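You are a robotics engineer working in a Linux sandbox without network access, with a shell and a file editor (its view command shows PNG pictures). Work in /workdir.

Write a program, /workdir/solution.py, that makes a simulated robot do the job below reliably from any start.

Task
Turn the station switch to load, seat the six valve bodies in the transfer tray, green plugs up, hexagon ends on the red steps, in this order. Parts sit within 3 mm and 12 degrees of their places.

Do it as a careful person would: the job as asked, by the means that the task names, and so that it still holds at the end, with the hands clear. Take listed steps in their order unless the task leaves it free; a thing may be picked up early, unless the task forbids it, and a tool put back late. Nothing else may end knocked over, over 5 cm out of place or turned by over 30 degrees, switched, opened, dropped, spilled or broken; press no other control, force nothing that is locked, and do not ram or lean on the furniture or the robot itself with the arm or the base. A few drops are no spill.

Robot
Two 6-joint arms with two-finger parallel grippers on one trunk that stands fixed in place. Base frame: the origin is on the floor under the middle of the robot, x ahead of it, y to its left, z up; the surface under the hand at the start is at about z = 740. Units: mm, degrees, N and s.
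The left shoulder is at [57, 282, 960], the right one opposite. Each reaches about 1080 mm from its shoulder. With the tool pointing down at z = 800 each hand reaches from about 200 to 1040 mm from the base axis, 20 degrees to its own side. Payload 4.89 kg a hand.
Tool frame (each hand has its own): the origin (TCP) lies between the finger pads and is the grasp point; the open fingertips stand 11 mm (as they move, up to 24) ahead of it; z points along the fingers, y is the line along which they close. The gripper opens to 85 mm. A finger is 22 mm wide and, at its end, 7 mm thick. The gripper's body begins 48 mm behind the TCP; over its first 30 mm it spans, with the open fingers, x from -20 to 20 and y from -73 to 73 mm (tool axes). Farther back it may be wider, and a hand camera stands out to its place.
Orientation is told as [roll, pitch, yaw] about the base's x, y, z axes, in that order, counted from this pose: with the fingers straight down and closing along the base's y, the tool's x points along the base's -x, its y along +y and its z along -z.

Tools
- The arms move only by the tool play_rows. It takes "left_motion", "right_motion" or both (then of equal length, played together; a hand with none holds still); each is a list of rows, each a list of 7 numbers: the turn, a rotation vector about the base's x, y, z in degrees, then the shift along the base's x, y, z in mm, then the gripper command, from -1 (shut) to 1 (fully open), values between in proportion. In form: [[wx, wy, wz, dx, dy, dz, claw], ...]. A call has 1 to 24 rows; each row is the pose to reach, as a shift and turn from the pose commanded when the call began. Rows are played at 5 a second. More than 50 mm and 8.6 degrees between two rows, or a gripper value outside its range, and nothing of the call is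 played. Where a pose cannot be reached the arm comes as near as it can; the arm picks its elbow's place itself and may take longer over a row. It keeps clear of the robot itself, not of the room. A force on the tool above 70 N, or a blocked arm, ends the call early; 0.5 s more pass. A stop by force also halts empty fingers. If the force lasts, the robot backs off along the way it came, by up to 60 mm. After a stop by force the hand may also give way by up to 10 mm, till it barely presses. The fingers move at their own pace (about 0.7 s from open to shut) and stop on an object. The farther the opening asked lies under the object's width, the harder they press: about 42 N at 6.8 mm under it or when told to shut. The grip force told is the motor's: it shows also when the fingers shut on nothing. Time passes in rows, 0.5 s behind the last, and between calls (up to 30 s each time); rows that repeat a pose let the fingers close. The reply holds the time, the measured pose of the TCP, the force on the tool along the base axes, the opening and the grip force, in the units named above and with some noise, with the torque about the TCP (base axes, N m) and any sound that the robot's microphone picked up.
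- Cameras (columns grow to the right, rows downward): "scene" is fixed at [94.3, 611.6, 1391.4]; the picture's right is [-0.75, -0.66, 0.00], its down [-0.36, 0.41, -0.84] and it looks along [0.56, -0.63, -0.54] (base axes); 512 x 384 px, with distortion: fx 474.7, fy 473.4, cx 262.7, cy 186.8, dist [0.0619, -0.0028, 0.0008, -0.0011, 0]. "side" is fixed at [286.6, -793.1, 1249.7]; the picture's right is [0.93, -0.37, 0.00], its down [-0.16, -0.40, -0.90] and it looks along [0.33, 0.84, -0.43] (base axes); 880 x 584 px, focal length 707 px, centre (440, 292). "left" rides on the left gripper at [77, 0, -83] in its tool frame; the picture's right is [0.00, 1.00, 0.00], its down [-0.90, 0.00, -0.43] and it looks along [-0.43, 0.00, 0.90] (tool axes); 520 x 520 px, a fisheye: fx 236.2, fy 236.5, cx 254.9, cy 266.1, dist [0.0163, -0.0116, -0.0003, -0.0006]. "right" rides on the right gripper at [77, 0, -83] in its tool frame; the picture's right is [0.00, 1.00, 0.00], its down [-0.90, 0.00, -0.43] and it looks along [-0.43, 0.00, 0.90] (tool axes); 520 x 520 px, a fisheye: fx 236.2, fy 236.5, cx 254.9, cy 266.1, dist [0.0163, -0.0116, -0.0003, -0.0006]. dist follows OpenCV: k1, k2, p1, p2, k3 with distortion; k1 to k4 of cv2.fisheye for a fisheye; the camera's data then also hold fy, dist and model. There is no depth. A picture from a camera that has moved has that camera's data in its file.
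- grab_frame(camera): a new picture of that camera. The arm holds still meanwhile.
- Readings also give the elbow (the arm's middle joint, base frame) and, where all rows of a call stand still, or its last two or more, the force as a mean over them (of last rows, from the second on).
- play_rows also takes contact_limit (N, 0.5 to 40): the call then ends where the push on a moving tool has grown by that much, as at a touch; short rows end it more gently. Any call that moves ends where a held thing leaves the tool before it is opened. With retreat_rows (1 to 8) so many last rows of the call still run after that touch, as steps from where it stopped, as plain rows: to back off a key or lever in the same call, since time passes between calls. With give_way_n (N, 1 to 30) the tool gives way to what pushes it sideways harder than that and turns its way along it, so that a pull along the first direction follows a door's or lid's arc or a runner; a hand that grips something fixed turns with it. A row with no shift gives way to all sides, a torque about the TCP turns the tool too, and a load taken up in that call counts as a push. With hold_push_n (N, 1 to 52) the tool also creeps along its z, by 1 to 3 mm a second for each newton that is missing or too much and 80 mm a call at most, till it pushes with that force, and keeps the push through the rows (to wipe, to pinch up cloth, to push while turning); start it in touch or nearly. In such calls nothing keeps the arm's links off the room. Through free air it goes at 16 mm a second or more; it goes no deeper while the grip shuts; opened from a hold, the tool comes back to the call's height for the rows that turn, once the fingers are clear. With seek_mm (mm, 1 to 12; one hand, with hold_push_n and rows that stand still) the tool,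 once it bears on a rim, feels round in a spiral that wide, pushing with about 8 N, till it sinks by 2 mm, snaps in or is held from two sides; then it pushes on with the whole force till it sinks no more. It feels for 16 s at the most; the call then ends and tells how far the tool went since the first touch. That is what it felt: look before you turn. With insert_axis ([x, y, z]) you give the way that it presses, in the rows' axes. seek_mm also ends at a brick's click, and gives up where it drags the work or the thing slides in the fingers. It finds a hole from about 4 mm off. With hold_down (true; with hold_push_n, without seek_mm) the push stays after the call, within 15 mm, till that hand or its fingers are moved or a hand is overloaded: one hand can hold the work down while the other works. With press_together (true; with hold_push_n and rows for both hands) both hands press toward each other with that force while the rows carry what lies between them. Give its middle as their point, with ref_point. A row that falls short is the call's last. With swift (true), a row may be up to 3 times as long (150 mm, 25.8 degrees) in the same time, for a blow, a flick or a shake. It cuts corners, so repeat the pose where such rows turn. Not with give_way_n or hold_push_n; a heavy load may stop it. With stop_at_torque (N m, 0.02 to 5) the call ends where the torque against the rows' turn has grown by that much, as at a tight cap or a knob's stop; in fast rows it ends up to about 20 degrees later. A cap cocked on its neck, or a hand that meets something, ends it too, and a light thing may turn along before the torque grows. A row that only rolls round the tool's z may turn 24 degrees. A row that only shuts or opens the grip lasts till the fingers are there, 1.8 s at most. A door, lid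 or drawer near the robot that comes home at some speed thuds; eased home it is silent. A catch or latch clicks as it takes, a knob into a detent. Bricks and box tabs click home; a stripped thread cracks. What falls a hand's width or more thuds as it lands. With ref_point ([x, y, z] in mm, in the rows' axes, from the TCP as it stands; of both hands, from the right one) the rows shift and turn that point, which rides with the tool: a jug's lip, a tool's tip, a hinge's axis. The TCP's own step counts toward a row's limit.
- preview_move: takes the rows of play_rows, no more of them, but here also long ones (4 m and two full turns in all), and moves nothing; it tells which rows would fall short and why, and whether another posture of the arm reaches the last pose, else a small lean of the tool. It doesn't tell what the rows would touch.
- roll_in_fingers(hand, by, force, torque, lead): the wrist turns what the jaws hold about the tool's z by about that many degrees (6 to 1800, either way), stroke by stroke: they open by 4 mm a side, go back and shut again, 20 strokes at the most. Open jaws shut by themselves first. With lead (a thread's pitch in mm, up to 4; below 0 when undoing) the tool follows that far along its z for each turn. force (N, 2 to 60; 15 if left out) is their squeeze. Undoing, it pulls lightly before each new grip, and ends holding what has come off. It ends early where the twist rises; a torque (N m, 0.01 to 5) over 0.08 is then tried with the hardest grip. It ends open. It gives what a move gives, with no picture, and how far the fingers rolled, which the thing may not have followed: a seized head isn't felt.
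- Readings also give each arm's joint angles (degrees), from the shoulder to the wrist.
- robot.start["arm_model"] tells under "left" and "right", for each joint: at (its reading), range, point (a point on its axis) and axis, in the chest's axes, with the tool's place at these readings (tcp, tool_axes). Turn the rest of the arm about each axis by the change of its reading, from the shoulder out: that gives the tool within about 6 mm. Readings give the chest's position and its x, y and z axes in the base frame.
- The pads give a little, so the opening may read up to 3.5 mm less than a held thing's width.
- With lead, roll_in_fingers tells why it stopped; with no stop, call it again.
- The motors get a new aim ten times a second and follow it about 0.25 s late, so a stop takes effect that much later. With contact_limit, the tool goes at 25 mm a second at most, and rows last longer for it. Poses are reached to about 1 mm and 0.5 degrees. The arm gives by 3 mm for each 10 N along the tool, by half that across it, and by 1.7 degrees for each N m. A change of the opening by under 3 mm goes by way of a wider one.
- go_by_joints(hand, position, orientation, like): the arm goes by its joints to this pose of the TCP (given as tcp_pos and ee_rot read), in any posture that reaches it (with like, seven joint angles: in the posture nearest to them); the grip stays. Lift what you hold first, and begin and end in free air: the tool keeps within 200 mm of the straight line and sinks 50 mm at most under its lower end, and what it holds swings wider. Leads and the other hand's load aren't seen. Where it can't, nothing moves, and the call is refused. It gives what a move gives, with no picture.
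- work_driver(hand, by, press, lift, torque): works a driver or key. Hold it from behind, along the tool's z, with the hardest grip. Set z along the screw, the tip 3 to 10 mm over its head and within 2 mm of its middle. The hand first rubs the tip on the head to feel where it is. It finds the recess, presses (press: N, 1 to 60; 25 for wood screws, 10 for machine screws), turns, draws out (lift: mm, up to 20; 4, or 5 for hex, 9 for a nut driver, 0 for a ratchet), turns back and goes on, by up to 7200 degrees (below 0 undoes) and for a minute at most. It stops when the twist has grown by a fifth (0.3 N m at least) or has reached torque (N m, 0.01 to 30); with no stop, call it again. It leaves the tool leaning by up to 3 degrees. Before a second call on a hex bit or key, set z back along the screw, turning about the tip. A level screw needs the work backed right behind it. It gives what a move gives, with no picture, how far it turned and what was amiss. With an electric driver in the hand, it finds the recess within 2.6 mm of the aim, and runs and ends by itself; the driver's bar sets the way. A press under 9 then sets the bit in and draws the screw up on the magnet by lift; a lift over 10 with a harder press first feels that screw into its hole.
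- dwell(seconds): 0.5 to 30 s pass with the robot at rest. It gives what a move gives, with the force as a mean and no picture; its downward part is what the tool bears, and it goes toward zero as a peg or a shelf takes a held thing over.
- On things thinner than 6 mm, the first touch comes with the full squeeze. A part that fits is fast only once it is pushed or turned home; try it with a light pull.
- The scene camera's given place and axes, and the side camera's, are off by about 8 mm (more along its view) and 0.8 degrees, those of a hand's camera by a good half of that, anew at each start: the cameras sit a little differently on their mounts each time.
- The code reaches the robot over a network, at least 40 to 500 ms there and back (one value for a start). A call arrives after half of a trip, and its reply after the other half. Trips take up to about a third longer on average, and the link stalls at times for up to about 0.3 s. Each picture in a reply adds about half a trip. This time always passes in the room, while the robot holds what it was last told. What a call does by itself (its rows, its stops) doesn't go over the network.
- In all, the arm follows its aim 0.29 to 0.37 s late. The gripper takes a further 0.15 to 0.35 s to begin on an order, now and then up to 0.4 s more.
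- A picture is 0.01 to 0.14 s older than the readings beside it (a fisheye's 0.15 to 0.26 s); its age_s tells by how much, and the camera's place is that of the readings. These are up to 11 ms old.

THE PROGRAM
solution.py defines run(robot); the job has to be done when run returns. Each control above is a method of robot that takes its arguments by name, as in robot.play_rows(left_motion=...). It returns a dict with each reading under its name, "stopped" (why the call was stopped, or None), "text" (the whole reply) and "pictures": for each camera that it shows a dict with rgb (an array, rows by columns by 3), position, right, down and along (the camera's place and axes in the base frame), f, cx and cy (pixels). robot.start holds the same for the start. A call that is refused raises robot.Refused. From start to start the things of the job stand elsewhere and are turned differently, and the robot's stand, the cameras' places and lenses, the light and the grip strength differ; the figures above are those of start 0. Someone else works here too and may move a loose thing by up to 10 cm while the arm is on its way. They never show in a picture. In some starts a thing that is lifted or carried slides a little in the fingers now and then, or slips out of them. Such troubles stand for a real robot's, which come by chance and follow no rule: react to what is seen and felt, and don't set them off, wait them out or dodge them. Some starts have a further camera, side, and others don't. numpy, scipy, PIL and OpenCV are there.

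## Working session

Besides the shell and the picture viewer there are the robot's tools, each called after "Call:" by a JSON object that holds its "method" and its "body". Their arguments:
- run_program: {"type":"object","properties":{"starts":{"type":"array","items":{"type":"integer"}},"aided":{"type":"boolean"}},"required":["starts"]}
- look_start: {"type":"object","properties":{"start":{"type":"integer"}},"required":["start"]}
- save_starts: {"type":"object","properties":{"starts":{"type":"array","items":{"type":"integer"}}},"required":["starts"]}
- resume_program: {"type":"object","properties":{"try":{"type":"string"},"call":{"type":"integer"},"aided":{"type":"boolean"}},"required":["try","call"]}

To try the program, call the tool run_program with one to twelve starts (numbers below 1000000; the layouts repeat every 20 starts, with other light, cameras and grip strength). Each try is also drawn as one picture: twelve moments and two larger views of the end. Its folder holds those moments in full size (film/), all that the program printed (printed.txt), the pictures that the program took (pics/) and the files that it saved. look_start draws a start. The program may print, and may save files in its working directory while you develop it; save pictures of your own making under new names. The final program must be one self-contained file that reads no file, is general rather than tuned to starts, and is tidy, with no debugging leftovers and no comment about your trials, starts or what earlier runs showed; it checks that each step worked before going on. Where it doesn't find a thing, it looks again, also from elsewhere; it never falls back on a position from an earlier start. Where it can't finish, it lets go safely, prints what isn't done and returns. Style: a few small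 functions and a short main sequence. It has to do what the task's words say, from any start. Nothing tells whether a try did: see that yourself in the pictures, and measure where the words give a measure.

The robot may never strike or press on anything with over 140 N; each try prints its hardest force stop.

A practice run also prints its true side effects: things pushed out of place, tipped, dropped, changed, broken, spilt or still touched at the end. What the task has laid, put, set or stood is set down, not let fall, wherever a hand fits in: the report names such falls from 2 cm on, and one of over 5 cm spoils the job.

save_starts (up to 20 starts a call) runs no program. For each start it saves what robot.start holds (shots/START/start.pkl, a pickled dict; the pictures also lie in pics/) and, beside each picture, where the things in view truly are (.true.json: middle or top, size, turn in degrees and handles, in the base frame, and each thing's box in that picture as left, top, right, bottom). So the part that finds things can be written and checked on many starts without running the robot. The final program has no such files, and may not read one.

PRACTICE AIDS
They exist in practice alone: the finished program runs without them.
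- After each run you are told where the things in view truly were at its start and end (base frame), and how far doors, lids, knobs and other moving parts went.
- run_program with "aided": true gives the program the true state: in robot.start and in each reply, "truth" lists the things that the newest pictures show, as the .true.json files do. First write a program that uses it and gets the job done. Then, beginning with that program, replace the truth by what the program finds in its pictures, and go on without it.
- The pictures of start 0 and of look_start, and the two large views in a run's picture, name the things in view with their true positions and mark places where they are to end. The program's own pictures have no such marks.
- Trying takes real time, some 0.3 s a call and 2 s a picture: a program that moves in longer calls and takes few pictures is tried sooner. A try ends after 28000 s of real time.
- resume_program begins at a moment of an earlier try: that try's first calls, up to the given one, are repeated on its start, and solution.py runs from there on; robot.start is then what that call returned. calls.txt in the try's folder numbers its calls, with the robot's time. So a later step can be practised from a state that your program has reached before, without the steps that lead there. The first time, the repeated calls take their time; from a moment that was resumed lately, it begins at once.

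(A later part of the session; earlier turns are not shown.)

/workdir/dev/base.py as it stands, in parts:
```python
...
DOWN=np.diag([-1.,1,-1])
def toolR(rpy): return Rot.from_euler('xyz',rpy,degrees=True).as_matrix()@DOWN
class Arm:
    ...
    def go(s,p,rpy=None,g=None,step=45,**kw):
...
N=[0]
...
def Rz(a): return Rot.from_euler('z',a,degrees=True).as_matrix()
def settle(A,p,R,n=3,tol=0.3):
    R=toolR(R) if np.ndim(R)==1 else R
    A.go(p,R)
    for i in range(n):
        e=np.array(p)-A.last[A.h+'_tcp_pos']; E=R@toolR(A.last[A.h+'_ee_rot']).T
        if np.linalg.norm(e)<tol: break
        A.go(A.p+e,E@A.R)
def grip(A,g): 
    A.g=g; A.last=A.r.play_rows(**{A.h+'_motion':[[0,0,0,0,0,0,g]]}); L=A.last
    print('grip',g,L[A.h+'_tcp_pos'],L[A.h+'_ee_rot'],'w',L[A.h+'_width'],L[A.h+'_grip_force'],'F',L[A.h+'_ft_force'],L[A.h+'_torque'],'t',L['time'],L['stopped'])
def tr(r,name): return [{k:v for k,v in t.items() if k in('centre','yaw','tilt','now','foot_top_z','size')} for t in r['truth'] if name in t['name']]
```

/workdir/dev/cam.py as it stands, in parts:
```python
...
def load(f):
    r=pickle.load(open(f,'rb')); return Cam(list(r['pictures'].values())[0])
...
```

```bash
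cd /workdir; grep -v -E '^(left_|right_[ejwg]|chest|time|\[\{)' runs/003_start0/printed.txt | cut -c1-175 | head -95
python3 - <<'E'
import pickle,numpy as np,cv2
ims=[pickle.load(open(f'runs/003_start0/snap{i:03d}.pkl','rb')) for i in range(29)]
def g(i): return list(ims[i]['pictures'].values())[0]['rgb']
M=np.vstack([np.hstack([g(i) for i in row]) for row in ([1,2,3,5],[6,7,8,10],[15,24,26,27])])
cv2.imwrite('m.png',M[...,::-1])
E
```

```text
go left [591.  335.  880.8] -> [590.4, 334.9, 879.3] [-21.9, -23.8, 44.5] w 42.2 0.1 F [0.9, -0.5, 0.3] t 2.2 None []
go left [612.2 335.  846.9] -> [610.2, 335.2, 845.6] [-21.8, -23.9, 44.4] w 42.2 0.0 F [0.2, -0.2, 0.1] t 3.2 None []
go left [614.2 334.8 848.2] -> [613.7, 335.8, 847.3] [-21.9, -23.9, 45.0] w 42.2 0.0 F [-0.1, 1.2, 0.3] t 4.2 None []
go left [612.7 334.  847.7] -> [612.2, 334.6, 847.1] [-21.9, -23.9, 45.0] w 42.2 0.0 F [0.7, -0.5, -0.9] t 5.3 None []
go left [612.7 334.4 847.5] -> [612.2, 334.6, 847.1] [-21.9, -23.9, 44.4] w 42.2 0.0 F [0.0, 0.4, 0.0] t 6.3 None []
snap 0 left 
go left [625.4 335.  825.7] -> [626.0, 336.9, 825.2] [-21.8, -23.9, 44.4] w 42.2 0.1 F [0.4, 0.3, -0.2] t 7.5 None []
go left [624.9 333.1 826.2] -> [625.2, 334.9, 825.0] [-21.9, -23.9, 45.0] w 42.2 0.0 F [0.1, -0.3, -1.0] t 8.5 None []
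go left [625.2 333.2 826.8] -> [624.1, 334.1, 827.0] [-21.9, -23.9, 45.0] w 42.2 0.0 F [0.3, 0.6, 0.0] t 9.5 None []
go left [626.5 334.1 825.5] -> [625.5, 334.0, 826.0] [-21.9, -23.9, 44.4] w 42.2 0.0 F [0.6, -0.1, 0.1] t 10.6 None []
snap 1 left 
grip -0.9 [626.2, 335.3, 825.8] [-21.7, -24.0, 44.5] w 8.8 25.6 F [1.8, 2.5, 0.6] [-0.14, 0.2, -0.07] t 13.3 None
snap 2 left 
go left [626.5 334.1 825.5] -> [626.2, 335.2, 825.8] [-17.3, -27.4, 34.2] w 8.8 25.2 F [-0.1, 0.2, -1.2] t 14.7 None []
-30 [-0.06, 0.11, 0.01] [] [{'centre': [638.0, 335.0, 806.0], 'now': -30.0}]
go left [626.5 334.1 825.5] -> [626.2, 335.2, 825.8] [-12.0, -30.0, 22.7] w 8.8 25.3 F [-2.4, 3.2, -0.6] t 15.9 None []
-20 [-0.02, 0.04, -0.01] ['heard: click'] [{'centre': [638.0, 335.0, 806.0], 'now': -19.6}]
go left [626.5 334.1 825.5] -> [626.2, 335.1, 825.8] [-6.0, -31.6, 11.3] w 8.8 25.3 F [-0.8, 0.4, 0.4] t 17.1 None []
-10 [0.0, -0.19, 0.04] [] [{'centre': [638.0, 335.0, 806.0], 'now': -9.6}]
go left [626.5 334.1 825.5] -> [626.2, 335.0, 825.8] [0.0, -32.1, -0.1] w 8.8 24.6 F [0.8, 0.0, 0.3] t 18.3 None []
0 [0.0, 0.02, 0.0] [] [{'centre': [638.0, 335.0, 806.0], 'now': 0.1}]
go left [626.5 334.1 825.5] -> [626.2, 334.9, 825.8] [6.4, -31.6, -12.1] w 8.8 25.1 F [-2.5, 2.3, 2.4] t 19.6 None []
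10 [-0.02, 0.05, 0.0] [] [{'centre': [638.0, 335.0, 806.0], 'now': 10.3}]
go left [626.5 334.1 825.5] -> [626.3, 334.9, 825.8] [12.2, -29.8, -23.7] w 8.8 24.9 F [-3.0, 2.7, 1.7] t 20.8 None []
20 [-0.01, -0.13, 0.02] ['heard: click'] [{'centre': [638.0, 335.0, 806.0], 'now': 20.4}]
go left [626.5 334.1 825.5] -> [626.2, 334.8, 825.8] [17.5, -27.3, -34.6] w 8.8 24.6 F [2.7, 2.0, 0.7] t 22.0 None []
30 [0.2, 0.19, 0.09] [] [{'centre': [638.0, 335.0, 806.0], 'now': 30.3}]
go left [626.5 334.1 825.5] -> [626.2, 334.8, 825.8] [21.1, -24.7, -42.9] w 8.8 25.0 F [-2.8, 2.5, 1.3] t 23.2 None []
38 [-0.12, -0.21, -0.1] [] [{'centre': [638.0, 335.0, 806.0], 'now': 38.2}]
go left [626.5 334.1 825.5] -> [626.1, 334.8, 825.7] [22.4, -23.7, -45.8] w 9.1 26.0 F [2.4, 1.4, -0.2] t 24.2 None []
42 [-0.33, -0.01, 0.62] [] [{'centre': [638.0, 335.0, 806.0], 'now': 40.0}]
grip 0 [625.2, 334.1, 825.8] [23.0, -23.2, -47.1] w 42.0 0.1 F [0.3, 0.6, -0.7] [-0.01, 0.01, 0.0] t 25.8 None
go left [591.  335.  880.8] -> [589.6, 335.6, 879.7] [0.1, -32.2, 0.1] w 42.0 0.1 F [-1.4, -0.1, -0.8] t 27.8 None []
snap 3 left 
go left [ 500.  450. 1100.] -> [498.6, 453.9, 1100.7] [-0.2, -0.1, 0.0] w 42.0 0.0 F [-0.6, -0.1, 1.3] t 30.2 None []
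go right [ 558.4 -235.9  880. ] -> [557.2, -235.8, 880.1] [-0.1, -0.1, 117.0] w 68.6 0.0 F [0.7, -0.4, 0.2] t 34.1 None []
go right [ 558.4 -235.9  820. ] -> [559.0, -235.2, 821.7] [-0.1, -0.1, 116.9] w 68.6 0.0 F [0.2, 0.0, -0.2] t 35.3 None []
go right [ 557.7 -236.5  818.3] -> [557.2, -236.4, 818.8] [0.3, 0.0, 116.9] w 68.6 0.0 F [-0.1, 0.7, 1.2] t 36.3 None []
go right [ 558.9 -236.   819.5] -> [558.8, -236.4, 819.8] [-0.2, -0.1, 117.4] w 68.6 0.0 F [-0.2, 0.3, -0.2] t 37.3 None []
go right [ 558.5 -235.5  819.7] -> [558.1, -235.5, 820.8] [-0.2, -0.1, 116.9] w 68.6 0.1 F [0.6, 0.2, 0.7] t 38.3 None []
snap 4 right 
go right [ 558.4 -235.9  777. ] -> [557.7, -236.2, 777.4] [-0.2, -0.1, 116.9] w 68.6 0.0 F [0.4, 0.7, 0.1] t 39.5 None []
go right [ 559.  -235.5  776.6] -> [558.2, -235.6, 776.1] [0.3, 0.0, 116.9] w 68.6 0.0 F [0.3, 0.8, -0.8] t 40.5 None []
go right [ 559.2 -235.8  777.5] -> [559.0, -234.6, 777.4] [-0.2, -0.1, 117.4] w 68.6 0.1 F [0.6, 0.0, 0.1] t 41.6 None []
go right [ 558.6 -237.1  777.1] -> [558.2, -236.9, 777.4] [0.3, 0.0, 116.9] w 68.6 0.1 F [-0.7, -0.6, 0.3] t 42.6 None []
snap 5 right 
grip -1 [558.2, -236.7, 777.1] [0.3, 0.1, 116.9] w 42.4 41.4 F [0.0, 0.3, -0.2] [0.0, 0.0, -0.01] t 45.1 None
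snap 6 right 
go right [ 558.6 -237.1  867.1] -> [556.4, -236.8, 867.1] [0.3, 0.0, 116.9] w 42.4 41.6 F [0.8, -0.4, -3.0] t 46.5 None []
snap 7 right 
[0.3, 0.8, -2.7]
go right [ 558.6 -237.1  867.1] -> [558.4, -237.1, 866.2] [0.1, 0.1, 0.1] w 42.4 41.0 F [1.2, -1.0, -2.1] t 52.1 None []
go right [578.  80. 870.] -> [577.1, 77.4, 870.2] [0.1, 0.2, 59.8] w 42.4 41.4 F [0.0, 0.7, -2.7] t 54.6 None []
go right [578.  80. 812.] -> [577.8, 79.4, 810.9] [0.1, 0.0, 60.2] w 42.4 41.8 F [0.6, -0.6, -3.1] t 55.8 None []
go right [578.2  80.6 813.1] -> [577.8, 80.8, 811.2] [0.1, -0.1, 59.7] w 42.4 41.6 F [-0.4, 0.3, -2.6] t 56.8 None []
go right [578.4  79.9 813.9] -> [578.6, 80.0, 812.4] [-0.4, 0.0, 60.2] w 42.4 41.6 F [-0.3, 0.2, -2.4] t 57.8 None []
go right [577.8  79.9 813.5] -> [578.2, 79.5, 812.4] [0.3, 0.3, 59.9] w 42.4 42.1 F [0.6, -0.4, -2.9] t 58.8 None []
snap 8 right 
snap 9 side 
right_tcp_pos: [579.0, 80.4, 787.1]
right_ft_force: [-0.4, -0.2, -2.9]
right_torque: [0.04, 0.02, 0.0]
right joints allow a turn about the tool's z of: [200.0, -140.0]
stopped in row 9 (right hand): the force on the tool changed by as much as was asked; the commanded pose now lies on the row's line, as far along as the tool got
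snap 10 right 
[579.0, 80.4, 787.1] [0.0, 0.4, -2.7]
grip 0.3 [579.0, 80.4, 787.2] [0.2, 0.3, 59.7] w 55.4 0.1 F [0.7, 0.3, -0.3] [-0.05, 0.02, 0.02] t 64.5 None
go right [579.   80.4 857.1] -> [578.9, 78.0, 855.9] [0.2, 0.2, 59.7] w 55.4 0.1 F [0.1, -0.5, -0.6] t 65.8 None []
snap 11 right 
go right [579.   80.4 887.1] -> [577.7, 79.6, 886.3] [0.0, 0.0, 0.2] w 55.4 0.1 F [0.1, -0.3, -0.5] t 68.4 None []
go right [444.7 -79.9 880. ] -> [442.9, -79.5, 877.2] [0.0, -0.5, 81.1] w 68.3 0.0 F [0.2, 0.1, 0.2] t 71.4 None []
go right [444.7 -79.9 820. ] -> [444.0, -78.7, 819.2] [0.1, -0.3, 81.1] w 68.3 0.0 F [0.3, 0.5, -0.4] t 72.6 None []
go right [445.5 -81.1 820.8] -> [444.5, -80.2, 821.2] [-0.1, 0.1, 81.1] w 68.3 0.1 F [0.0, -1.2, 0.1] t 73.6 None []
go right [445.7 -80.8 819.6] -> [445.2, -81.1, 819.1] [0.0, 0.1, 81.1] w 68.3 0.0 F [0.3, 0.0, -0.2] t 74.6 None []
go right [445.3 -79.6 820.5] -> [444.4, -80.4, 819.2] [0.0, 0.1, 81.1] w 68.3 0.1 F [0.4, 1.1, 0.0] t 75.6 None []
snap 12 right 
go right [444.7 -79.9 777. ] -> [445.8, -79.6, 777.5] [0.0, 0.0, 81.1] w 68.3 0.1 F [1.4, 1.0, 0.8] t 76.8 None []
go right [443.7 -80.2 776.5] -> [444.0, -79.4, 776.4] [-0.1, -0.1, 81.1] w 68.3 0.0 F [0.0, -0.2, 0.0] t 77.9 None []
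go right [444.4 -80.7 777.1] -> [443.8, -80.9, 777.4] [-0.1, -0.1, 81.1] w 68.3 0.0 F [-0.4, 0.1, 0.0] t 78.9 None []
go right [445.4 -79.7 776.7] -> [444.6, -80.4, 776.4] [-0.1, -0.1, 81.1] w 68.3 0.0 F [-0.5, -0.1, 0.7] t 79.9 None []
snap 13 right 
grip -1 [444.5, -80.4, 776.5] [-0.1, -0.1, 81.1] w 42.0 41.4 F [-0.5, 0.0, -0.1] [-0.04, -0.01, 0.01] t 82.4 None
snap 14 right 
go right [445.4 -79.7 866.7] -> [443.6, -81.9, 866.5] [0.0, 0.0, 81.1] w 42.0 41.5 F [0.4, -0.1, -2.2] t 83.8 None []
snap 15 right 
[0.0, 0.6, -2.7]
go right [445.4 -79.7 866.7] -> [444.0, -80.9, 865.5] [0.1, -0.4, 0.4] w 42.0 41.5 F [0.2, 0.1, -2.3] t 88.7 None []
go right [510.5 119.  870. ] -> [509.3, 116.4, 868.3] [0.0, -0.1, -119.7] w 42.0 41.3 F [-0.4, 0.5, -2.5] t 92.5 None []
go right [510.5 119.  812. ] -> [508.1, 116.5, 811.1] [-0.1, -0.1, -119.6] w 42.0 41.8 F [0.1, 0.0, -2.9] t 93.7 None []
go right [512.8 121.5 812.9] -> [510.6, 119.9, 811.7] [-0.1, -0.1, -120.1] w 42.0 41.1 F [0.7, 0.8, -3.0] t 94.7 None []
go right [512.7 120.7 813.2] -> [510.8, 119.9, 811.6] [-0.1, -0.1, -120.2] w 42.0 41.3 F [-0.1, 0.2, -2.5] t 95.7 None []
go right [512.3 119.8 813.6] -> [511.6, 119.0, 812.0] [-0.1, -0.1, -120.2] w 42.0 41.0 F [-0.3, 0.3, -3.1] t 96.7 None []
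snap 16 right 
snap 17 side 
right_tcp_pos: [511.7, 118.6, 786.6]
```

View /workdir/m.png

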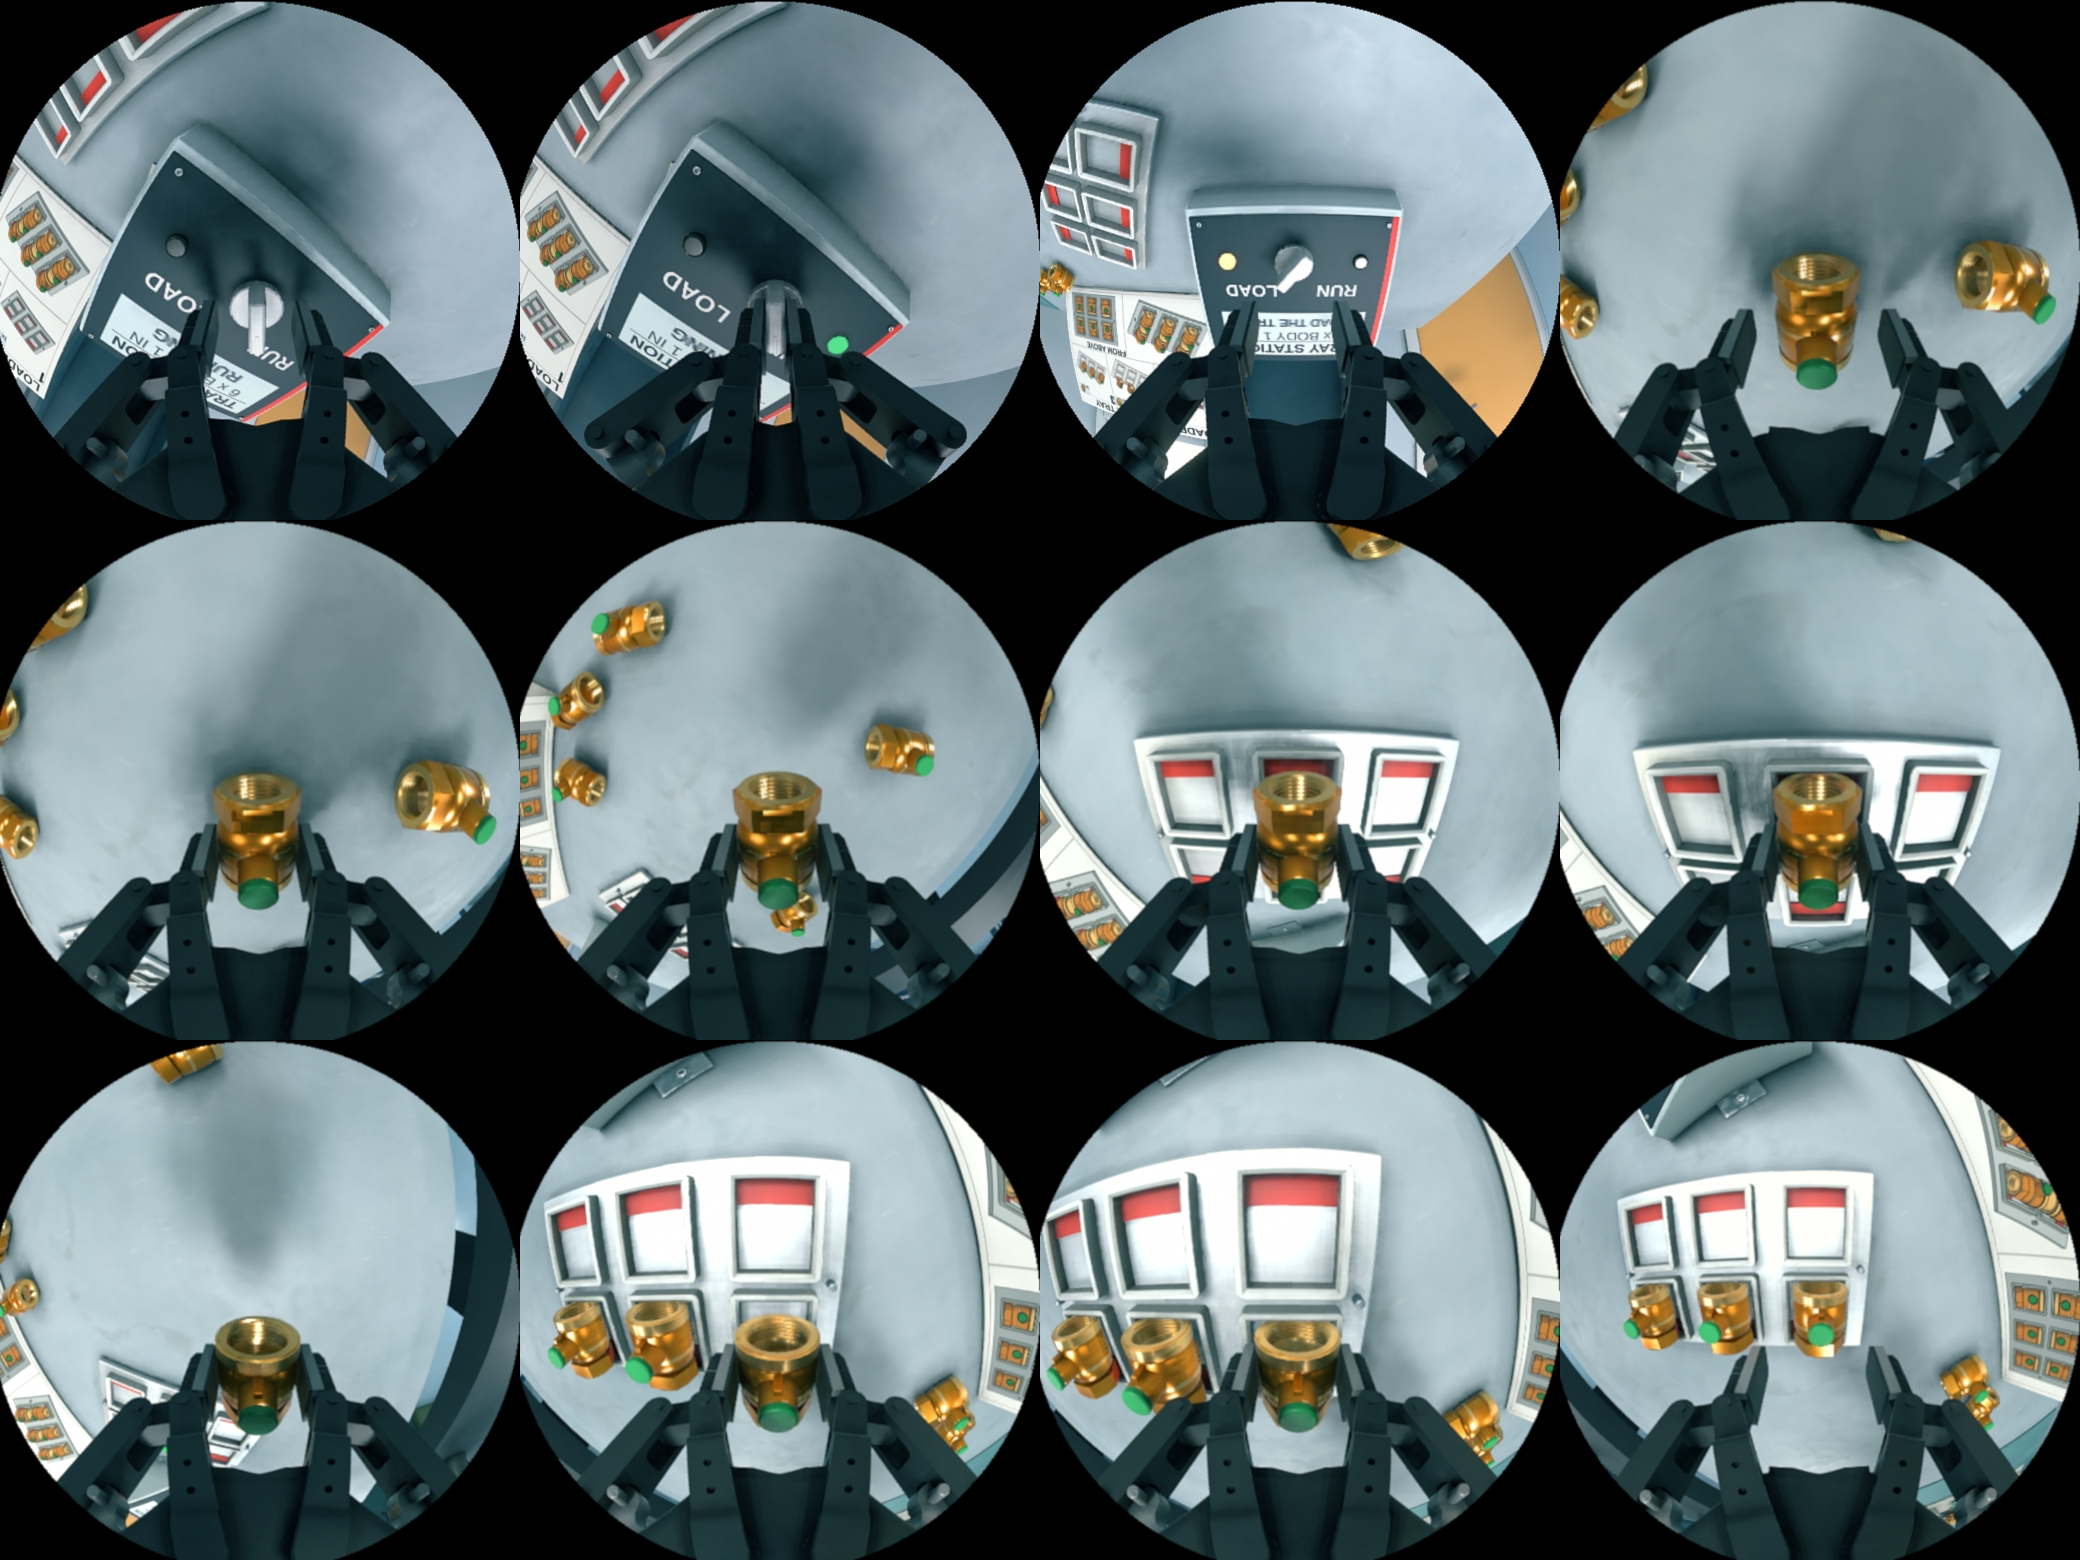

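```bash
cd /workdir; python3 - <<'E'
import pickle,numpy as np,cv2
ims=[];
for s in range(20):
    P=pickle.load(open(f'shots/{s}/start.pkl','rb'))['pictures']
    ims.append(cv2.resize(P['right']['rgb'][40:440],(400,308),interpolation=cv2.INTER_AREA))
    print(s,[np.median(P[c]['rgb'][100:220,180:330].reshape(-1,3),0) for c in('right','left')],[round(float(np.std((P[c]['rgb'].astype(float)-cv2.blur(P[c]['rgb'],(3,3)))[80:120,240:280,1])),1) for c in('right','left')])
M=np.vstack([np.hstack(ims[i*5:i*5+5]) for i in range(4)])
cv2.imwrite('m.png',M[...,::-1])
E
```

```text
0 [array([156., 176., 182.]), array([172., 192., 204.])] [0.7, 0.8]
1 [array([139., 151., 151.]), array([157. , 173. , 177.5])] [0.7, 0.8]
2 [array([197., 212., 221.]), array([241., 248., 251.])] [3.1, 0.8]
3 [array([197., 220., 231.]), array([152., 174., 183.])] [2.5, 1.4]
4 [array([182., 200., 205.]), array([175., 200., 196.])] [2.2, 0.8]
5 [array([159., 176., 177.]), array([177., 193., 197.])] [0.7, 2.0]
6 [array([173., 195., 204.]), array([144., 166., 177.])] [0.8, 0.7]
7 [array([171., 187., 192.]), array([160., 171., 173.])] [1.5, 0.8]
8 [array([155., 171., 179.]), array([185., 205., 213.])] [0.7, 4.4]
9 [array([143., 170., 181.]), array([153., 178., 189.])] [0.7, 0.7]
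10 [array([167., 181., 185.]), array([152., 168., 178.])] [2.7, 0.7]
11 [array([153., 168., 165.]), array([156., 173., 168.])] [0.7, 0.7]
12 [array([147., 173., 181.]), array([141., 165., 173.])] [0.8, 0.7]
13 [array([160., 182., 189.]), array([164., 186., 193.])] [0.7, 1.9]
14 [array([160., 184., 197.]), array([172., 189., 196.])] [1.9, 3.3]
15 [array([167., 184., 192.]), array([163., 181., 189.])] [0.7, 0.7]
16 [array([165., 183., 192.]), array([175., 192., 201.])] [0.8, 0.8]
17 [array([171., 188., 191.]), array([170., 187., 185.])] [0.8, 0.7]
18 [array([150., 205., 219.]), array([206., 223., 235.])] [0.8, 0.8]
19 [array([181., 198., 199.]), array([126., 152., 160.])] [1.9, 0.7]
```

View /workdir/m.png

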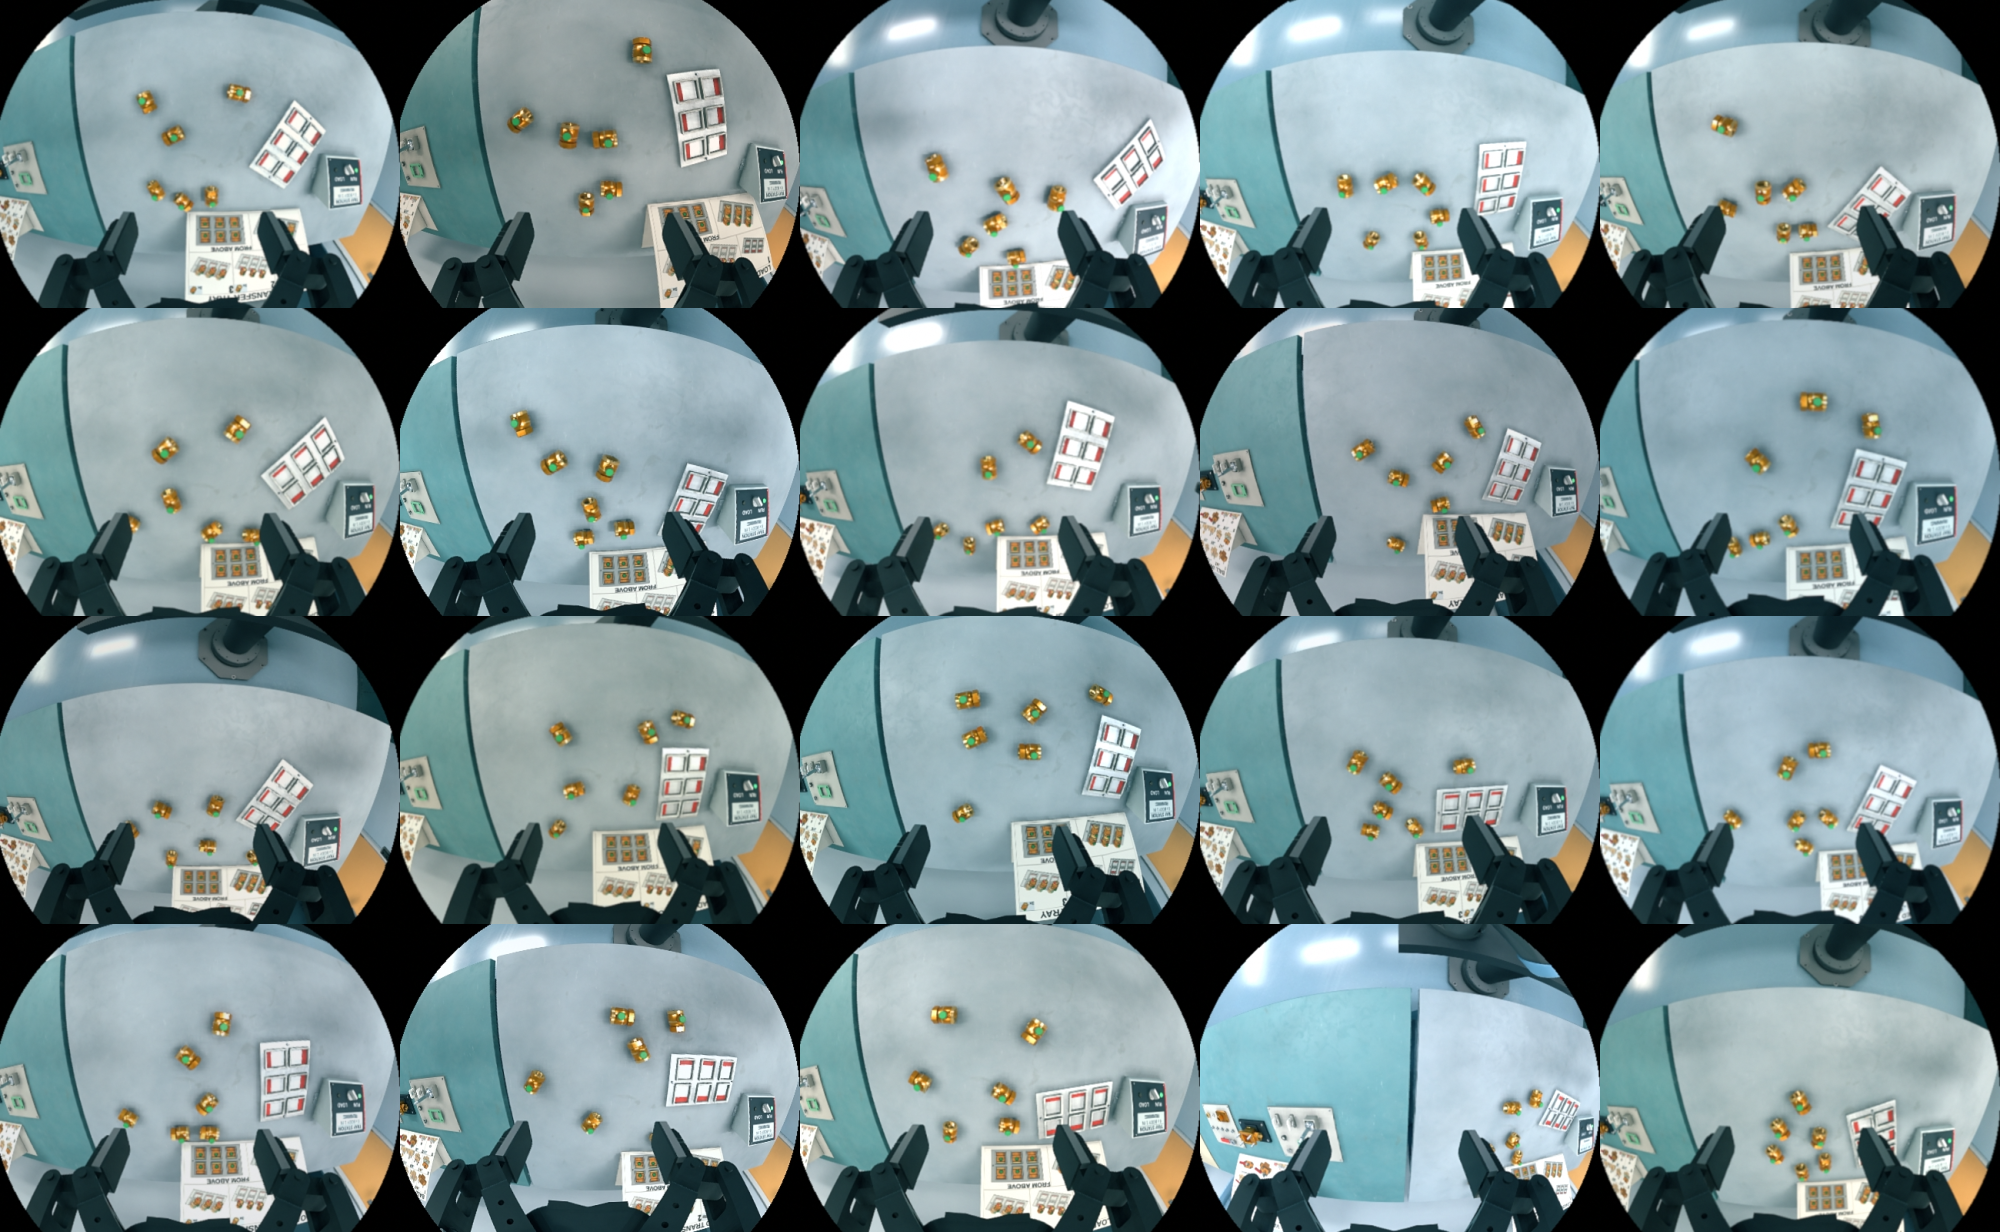

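```bash
cd /workdir; cat >> dev/base.py <<'E'
def look(A,tag=''):
    A.last=A.r.dwell(seconds=0.5)
    r=A.r.grab_frame(camera=A.h); r['tcp']=A.last[A.h+'_tcp_pos']; r['rot']=A.last[A.h+'_ee_rot']; r['tag']=tag
    pickle.dump(r,open(f'snap{N[0]:03d}.pkl','wb')); print('snap',N[0],A.h,tag); N[0]+=1
    return r
def Ry(a): return Rot.from_euler('y',a,degrees=True).as_matrix()
def Rx(a): return Rot.from_euler('x',a,degrees=True).as_matrix()
def near(r,p):
    return min(tr(r,'valve'),key=lambda t:np.linalg.norm(np.array(t['centre'][:2])-p[:2]))
E
cat > dev/e3.py <<'E'
def run(robot):
    R=Arm(robot,'right'); L=Arm(robot,'left')
    T=np.array([699,21,0.]); K=np.array([794,235,796.])
    R.go([450,-520,1100])
    for p,rpy in (([650,250,1060],[0,0,0]),([760,50,1060],[0,0,0]),([800,60,950],[0,-30,0])):
        L.go(p,rpy); look(L,'over')
    ax=np.array([0.53,0,-0.848]); R0=toolR([0,-32,0])
    L.go([700,235,980],[0,0,0])
    for d,a in ((150,0),(100,-40),(100,40),(80,0)):
        L.go(K-ax*d,R0@Rz(a)); look(L,'panel')
    L.go([620,120,950],[0,0,0])
    for p,rpy in (([0,0,900],[0,0,0]),([0,0,880],[0,0,80]),([0,0,880],[0,0,-100]),([-40,0,880],[0,-25,0])):
        L.go(T+p,rpy); look(L,'tray')
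    L.go([450,520,1100],[0,0,0])
    for p,rpy in (([620,-350,1060],[0,0,0]),([760,-120,1060],[0,0,0]),([840,-120,950],[0,-30,0])):
        R.go(p,rpy); look(R,'over')
    R.go([680,0,950],[0,0,0])
    for p,rpy in (([0,0,900],[0,0,0]),([0,0,880],[0,0,90]),([0,0,880],[0,0,180]),([0,0,880],[0,0,90]),([0,0,850],[0,0,-10]),([0,0,880],[0,0,-90]),([-40,0,880],[0,-25,0]),([40,0,880],[0,20,0]),([0,40,880],[-20,0,0])):
        R.go(T+p,rpy); look(R,'tray')
    V=np.array([702,-178,0.]); yaw=-18
    R.go(V+[0,0,900],[0,0,0])
    for a,z,tl in ((0,820,0),(60,820,0),(120,820,0),(180,820,0),(90,830,-30),(0,830,-30),(-60,820,0),(-120,820,0),(-90,830,30),(0,830,30)):
        Rt=Rz(yaw+a)@Ry(tl)@DOWN
        R.go(V+[0,0,765]-Rt[:,2]*(z-765),Rt); look(R,'valve')
    # side grip with roll tilt
    c=V+Rz(yaw)[:,0]*8+[0,0,761]
    for name,Rt,cc in (('roll',Rz(yaw)@Rx(17)@DOWN,c),('end',Rz(yaw+90)@Ry(-25)@DOWN,V+[0,0,761]),('pitch',Rz(yaw)@Ry(-25)@DOWN,c)):
        R.go(cc-Rt[:,2]*90,Rt,g=0.8); settle(R,cc-Rt[:,2]*12,Rt,n=1); grip(R,-1); r=look(R,name); print(name,near(r,V))
        R.go(R.p+[0,0,40]); r=look(R,name); print(name,near(r,V))
        R.go(R.p-[0,0,39]); grip(R,0.8); R.go(cc-Rt[:,2]*90); r=look(R,name); print(name,near(r,V))
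    # drops
    for v,yaw,to in (([702,-178],-18,[560,-150]),([717,-339],-116,[560,-330]),([800,-457],-151,[600,-480]),([863,-196],80,[740,-300])):
        c=np.array([*v,0])+Rz(yaw)[:,0]*8; y=(yaw+90)%180-90
        R.go(c+[0,0,880],[0,0,y],g=0.6); settle(R,c+[0,0,775],[0,0,y],n=1); grip(R,-1); R.go(R.p+[0,0,90])
        d=np.array([*to,0])-R.p*[1,1,0]
        r=robot.play_rows(right_motion=[[0,0,0,*(d*i/8),-1 if i<4 else 0.4] for i in range(1,9)]); R.p=R.p+d; R.g=0.4
        print([l for l in r['text'].split('\n') if 'heard' in l or 'stop' in l])
        R.p=np.array(r['right_tcp_pos']); robot.dwell(seconds=2)
        r=look(R,'drop'); print('drop',near(r,np.array(to)))
    R.go([650,-300,950],[0,0,0],g=1); r=look(R,'dropped'); print(tr(r,'valve'))
    # push the tray
    d=Rz(149)[:,1]
    R.go(T+d*100+[0,0,880],[0,0,149-180],g=-1); R.go(T+d*100+[0,0,768])
    r=robot.play_rows(right_motion=[[0,0,0,*(-d*3*i),-1] for i in range(1,10)],contact_limit=15); print(r['right_tcp_pos'],r['right_ft_force'],r['stopped'])
    r=look(R); print(tr(r,'tray'))
E
cat dev/base.py dev/e3.py > solution.py
```

```text
(no output)
```

Call:
{"method": "run_program", "body": {"starts": [10], "aided": true}}

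```text
start 10: the program ran to its end; ended at 257 s after 191 calls; force stops 1, the hardest at 70 N; side effects: none; picture: runs/004_start10/film.png
truly, at the start (base frame, mm): station switch middle [788.0, 235.0, 806.0], turned to -40.0 degrees (shut -40.0, open 40.0); transfer tray middle [699.0, 21.0, 751.0], turned 149.0 degrees; plugged valve body middle [927.0, -324.0, 769.0], turned -10.0 degrees; plugged valve body middle [702.0, -178.0, 769.0], turned -18.0 degrees; plugged valve body middle [800.0, -457.0, 769.0], turned -151.0 degrees; plugged valve body middle [863.0, -196.0, 769.0], turned 80.0 degrees; plugged valve body middle [717.0, -339.0, 769.0], turned -116.0 degrees; plugged valve body middle [933.0, -17.0, 769.0], turned -145.0 degrees
truly, at the end (base frame, mm): station switch middle [788.0, 235.0, 806.0], turned to -40.0 degrees (shut -40.0, open 40.0); transfer tray middle [702.0, 26.0, 751.0], turned 149.0 degrees; plugged valve body middle [927.0, -324.0, 769.0], turned -10.0 degrees; plugged valve body middle [707.0, -264.0, 758.0], turned -55.0 degrees; plugged valve body middle [682.0, -477.0, 767.0], turned 98.0 degrees; plugged valve body middle [799.0, -256.0, 769.0], turned 78.0 degrees; plugged valve body middle [687.0, -359.0, 758.0], turned -117.0 degrees; plugged valve body middle [933.0, -17.0, 769.0], turned -145.0 degrees; leaflet middle [1086.0, -115.0, 873.0], turned -91.0 degrees
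truly, parts that move: station switch turns from -40 (shut) to 40 (open) degrees: -40 at the start, -40 to -40 on the way, -40 at the end
.5, -461.9, 862.0] [0.2, 0.2, 28.8] w 42.2 25.9 F [-0.2, -0.1, -3.3] t 224.4 None []
['heard: thud', 'stops so far: 1, the hardest at 70 N']
snap 44 right drop
drop {'centre': [682.0, -477.0, 767.0], 'size': [54.0, 43.0, 59.0], 'yaw': 98.0, 'tilt': 90, 'foot_top_z': [740.0, 794.0]}
go right [ 864.4 -188.1  880. ] -> [862.5, -186.7, 879.3] [-0.1, 0.6, 80.2] w 68.7 0.0 F [-0.2, -1.0, 0.1] t 233.4 None []
go right [ 864.4 -188.1  775. ] -> [865.4, -188.9, 773.9] [-0.4, 0.4, 80.3] w 68.7 0.0 F [-0.1, 0.9, 1.2] t 234.8 None []
go right [ 863.4 -187.3  776.1] -> [864.1, -187.5, 775.0] [0.1, 0.3, 79.8] w 68.7 0.1 F [0.4, 0.7, 0.9] t 235.8 None []
grip -1 [864.2, -187.4, 774.9] [0.0, 0.0, 79.8] w 41.8 25.8 F [0.2, 0.2, -0.2] [-0.02, -0.04, 0.0] t 237.9 None
go right [ 863.4 -187.3  866.1] -> [864.7, -188.5, 865.8] [0.1, 0.0, 79.8] w 41.8 26.3 F [0.5, 0.5, -3.9] t 239.1 None []
['stops so far: 1, the hardest at 70 N']
snap 45 right drop
drop {'centre': [707.0, -264.0, 758.0], 'size': [54.0, 43.0, 59.0], 'yaw': -55.0, 'tilt': 112, 'foot_top_z': [727.0, 789.0]}
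go right [ 650. -300.  950.] -> [650.0, -299.8, 951.1] [-0.2, 0.1, 0.0] w 85.3 0.0 F [0.3, 0.6, 1.1] t 248.3 None []
snap 46 right dropped
[{'centre': [927.0, -324.0, 769.0], 'size': [54.0, 43.0, 59.0], 'yaw': -10.0, 'tilt': 0, 'foot_top_z': [740.0, 799.0]}, {'centre': [707.0, -264.0, 758.0], 'size': [54.0, 43.0, 59.0], 'yaw': -55.0, 'tilt': 112, 'foot_top_z': [727.0, 789.0]}, {'centre': [682.0, -477.0, 767.0], 'size': [54.0, 43.0, 59.0], 'yaw': 98.0, 'tilt': 90, 'foot_top_z': [740.0, 794.0]}, {'centre': [799.0, -256.0, 769.0], 'size': [54.0, 43.0, 59.0], 'yaw': 78.0, 'tilt': 0, 'foot_top_z': [740.0, 799.0]}, {'centre': [687.0, -359.0, 758.0], 'size': [54.0, 43.0, 59.0], 'yaw': -117.0, 'tilt': 112, 'foot_top_z': [727.0, 790.0]}, {'centre': [933.0, -17.0, 769.0], 'size': [54.0, 43.0, 59.0], 'yaw': -145.0, 'tilt': 0, 'foot_top_z': [740.0, 799.0]}]
go right [647.5 -64.7 880. ] -> [646.3, -65.0, 879.3] [-0.5, 0.3, -30.9] w 0.0 21.2 F [-0.5, -0.8, -0.3] t 251.8 None []
go right [647.5 -64.7 768. ] -> [646.9, -63.7, 768.1] [-0.5, 0.3, -30.9] w 0.0 20.8 F [0.4, 0.1, -0.5] t 253.2 None []
[657.8, -49.2, 769.5] [0.7, 0.2, 0.3] stopped in row 9 (right hand): the force on the tool changed by as much as was asked; the commanded pose now lies on the row's line, as far along as the tool got
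snap 47 right 
[{'centre': [702.0, 26.0, 751.0], 'size': [244.0, 160.0, 22.0], 'yaw': 149.0, 'tilt': 0, 'foot_top_z': [740.0, 762.0]}]
```

```bash
cd /workdir; f=runs/004_start10/printed.txt; grep -n -E '^(roll|end|pitch|drop|grip|\[.h|\[.s)|stopped' $f | cut -c1-260; sed -n '/snap 35/,/snap 42/p' $f | grep ^go | cut -c1-150
python3 - <<'E'
import pickle,numpy as np,cv2
ims=[pickle.load(open(f'runs/004_start10/snap{i:03d}.pkl','rb')) for i in range(48)]
def g(i): return list(ims[i]['pictures'].values())[0]['rgb']
M=np.vstack([np.hstack([g(i) for i in row]) for row in ([0,1,11,12],[13,33,36,39],[42,44,45,46])])
cv2.imwrite('m.png',M[...,::-1])
E
```

```text
74:go right [ 708.5 -183.8  772.5] -> [705.3, -192.0, 803.7] [16.4, 0.3, -17.8] w 77.0 0.7 F [-0.2, -0.4, 1.1] t 141.1 stopped in row 2 (right hand): the force on the tool passed its limit at 70 N (the readings are from after the stop); the commanded pose is n
76:grip -1 [707.6, -183.6, 772.5] [17.1, -0.1, -17.9] w 0.0 20.8 F [0.6, -0.2, 0.1] [0.02, -0.01, -0.02] t 144.1 None
78:roll {'centre': [730.0, -227.0, 768.0], 'size': [54.0, 43.0, 59.0], 'yaw': -87.0, 'tilt': 37, 'foot_top_z': [732.0, 805.0]}
81:roll {'centre': [730.0, -227.0, 768.0], 'size': [54.0, 43.0, 59.0], 'yaw': -87.0, 'tilt': 37, 'foot_top_z': [732.0, 805.0]}
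83:grip 0.8 [709.8, -183.3, 773.8] [17.1, -0.1, -17.9] w 77.2 0.2 F [-0.7, 0.6, 0.0] [0.01, 0.02, 0.02] t 150.7 None
86:roll {'centre': [707.0, -264.0, 758.0], 'size': [54.0, 43.0, 59.0], 'yaw': -55.0, 'tilt': 112, 'foot_top_z': [727.0, 789.0]}
90:grip -1 [701.1, -184.4, 772.9] [-0.3, -24.7, 71.9] w 0.1 21.1 F [-0.1, 0.0, 0.8] [-0.01, 0.02, 0.0] t 161.1 None
92:end {'centre': [707.0, -264.0, 758.0], 'size': [54.0, 43.0, 59.0], 'yaw': -55.0, 'tilt': 112, 'foot_top_z': [727.0, 789.0]}
95:end {'centre': [707.0, -264.0, 758.0], 'size': [54.0, 43.0, 59.0], 'yaw': -55.0, 'tilt': 112, 'foot_top_z': [727.0, 789.0]}
97:grip 0.8 [702.0, -183.2, 772.5] [0.0, -24.8, 71.7] w 77.3 0.0 F [0.2, -0.2, 0.3] [0.0, 0.04, -0.05] t 167.8 None
100:end {'centre': [707.0, -264.0, 758.0], 'size': [54.0, 43.0, 59.0], 'yaw': -55.0, 'tilt': 112, 'foot_top_z': [727.0, 789.0]}
104:grip -1 [704.2, -177.8, 773.5] [0.1, -24.8, -18.1] w 0.1 18.5 F [-1.6, -0.7, 0.6] [0.0, -0.02, 0.02] t 177.9 None
106:pitch {'centre': [707.0, -264.0, 758.0], 'size': [54.0, 43.0, 59.0], 'yaw': -55.0, 'tilt': 112, 'foot_top_z': [727.0, 789.0]}
109:pitch {'centre': [707.0, -264.0, 758.0], 'size': [54.0, 43.0, 59.0], 'yaw': -55.0, 'tilt': 112, 'foot_top_z': [727.0, 789.0]}
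111:grip 0.8 [704.2, -179.9, 774.6] [0.1, -24.8, -18.1] w 76.8 0.1 F [-0.2, 0.8, 0.0] [-0.02, -0.02, 0.02] t 184.4 None
114:pitch {'centre': [707.0, -264.0, 758.0], 'size': [54.0, 43.0, 59.0], 'yaw': -55.0, 'tilt': 112, 'foot_top_z': [727.0, 789.0]}
118:grip -1 [710.0, -179.8, 775.5] [0.3, -0.1, -17.9] w 0.2 19.8 F [-0.1, 0.1, 0.3] [0.04, -0.01, 0.01] t 193.4 None
120:['stops so far: 1, the hardest at 70 N']
122:drop {'centre': [707.0, -264.0, 758.0], 'size': [54.0, 43.0, 59.0], 'yaw': -55.0, 'tilt': 112, 'foot_top_z': [727.0, 789.0]}
126:grip -1 [713.5, -345.4, 774.6] [0.2, -0.1, 64.2] w 41.8 26.1 F [-0.4, 0.4, 1.0] [0.02, -0.03, -0.01] t 208.7 None
128:['heard: thud', 'stops so far: 1, the hardest at 70 N']
130:drop {'centre': [687.0, -359.0, 758.0], 'size': [54.0, 43.0, 59.0], 'yaw': -117.0, 'tilt': 112, 'foot_top_z': [727.0, 790.0]}
134:grip -1 [793.0, -461.2, 774.9] [0.2, 0.1, 28.8] w 42.2 25.3 F [-0.1, -0.4, -0.3] [0.02, -0.02, 0.02] t 223.0 None
136:['heard: thud', 'stops so far: 1, the hardest at 70 N']
138:drop {'centre': [682.0, -477.0, 767.0], 'size': [54.0, 43.0, 59.0], 'yaw': 98.0, 'tilt': 90, 'foot_top_z': [740.0, 794.0]}
142:grip -1 [864.2, -187.4, 774.9] [0.0, 0.0, 79.8] w 41.8 25.8 F [0.2, 0.2, -0.2] [-0.02, -0.04, 0.0] t 237.9 None
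144:['stops so far: 1, the hardest at 70 N']
146:drop {'centre': [707.0, -264.0, 758.0], 'size': [54.0, 43.0, 59.0], 'yaw': -55.0, 'tilt': 112, 'foot_top_z': [727.0, 789.0]}
152:[657.8, -49.2, 769.5] [0.7, 0.2, 0.3] stopped in row 9 (right hand): the force on the tool changed by as much as was asked; the commanded pose now lies on the row's line, as far along as the tool got
go right [ 690.2 -214.2  842.6] -> [687.2, -222.0, 873.8] [-0.4, -24.7, 72.5] w 77.2 0.0 F [-0.4, -0.3, 0.6] t 156.7 None []
go right [ 700.4 -182.8  771.9] -> [696.2, -189.6, 802.2] [-0.3, -24.7, 72.4] w 77.2 0.0 F [0.4, 0.4, 0.4] t 158.1 None []
go right [ 704.7 -176.   741.6] -> [701.3, -184.1, 772.9] [-0.2, -24.7, 71.8] w 77.2 0.1 F [0.1, -0.4, 0.7] t 159.1 None []
go right [ 704.7 -176.   781.6] -> [701.7, -182.6, 812.5] [-0.1, -24.8, 71.7] w 0.1 21.4 F [0.1, 0.1, 0.8] t 163.4 None []
go right [ 704.7 -176.   742.6] -> [702.2, -183.2, 772.5] [0.0, -24.9, 71.7] w 0.1 20.8 F [0.4, 0.5, -0.7] t 165.8 None []
go right [ 690.2 -214.2  842.6] -> [688.2, -221.4, 872.3] [0.0, -24.9, 71.7] w 77.3 0.0 F [0.9, -0.2, 0.2] t 169.2 None []
go right [ 673.4 -168.7  842.6] -> [670.4, -176.9, 873.4] [-0.5, -24.8, -17.9] w 77.3 0.0 F [-0.2, 0.0, -0.1] t 173.8 None []
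go right [ 704.8 -178.9  771.9] -> [702.1, -188.3, 800.6] [-0.7, -24.7, -17.8] w 77.3 0.0 F [0.0, -0.3, -0.1] t 175.0 None []
go right [ 707.5 -169.5  743.2] -> [704.1, -177.8, 773.9] [0.1, -24.8, -18.1] w 77.3 0.0 F [0.3, 0.3, 0.8] t 176.0 None []
go right [ 707.5 -169.5  783.2] -> [705.4, -177.9, 813.4] [0.1, -24.8, -18.1] w 0.1 18.1 F [0.4, -1.0, 0.2] t 180.2 None []
go right [ 707.5 -169.5  744.2] -> [704.3, -179.7, 774.5] [0.1, -24.8, -18.1] w 0.1 18.3 F [0.3, 0.4, -0.5] t 182.6 None []
go right [ 673.4 -168.7  842.6] -> [670.0, -178.4, 873.2] [0.3, -25.1, -18.0] w 76.8 0.2 F [0.1, 0.2, 0.9] t 185.8 None []
go right [ 709.6 -180.5  880. ] -> [705.9, -189.5, 910.5] [-0.5, 0.2, -17.9] w 68.0 0.0 F [0.8, 0.1, 1.0] t 188.8 None []
go right [ 709.6 -180.5  775. ] -> [706.2, -190.1, 806.1] [-0.5, 0.6, -17.9] w 68.0 0.1 F [-0.6, -0.6, 0.0] t 190.2 None []
go right [ 713.  -170.8  743.9] -> [709.8, -179.4, 775.9] [0.2, -0.1, -17.9] w 68.0 0.0 F [-0.1, 0.2, -0.1] t 191.3 None []
go right [ 713.  -170.8  833.9] -> [710.4, -178.1, 866.0] [0.3, -0.2, -18.0] w 0.2 19.4 F [0.1, 0.7, 0.5] t 194.6 None []
```

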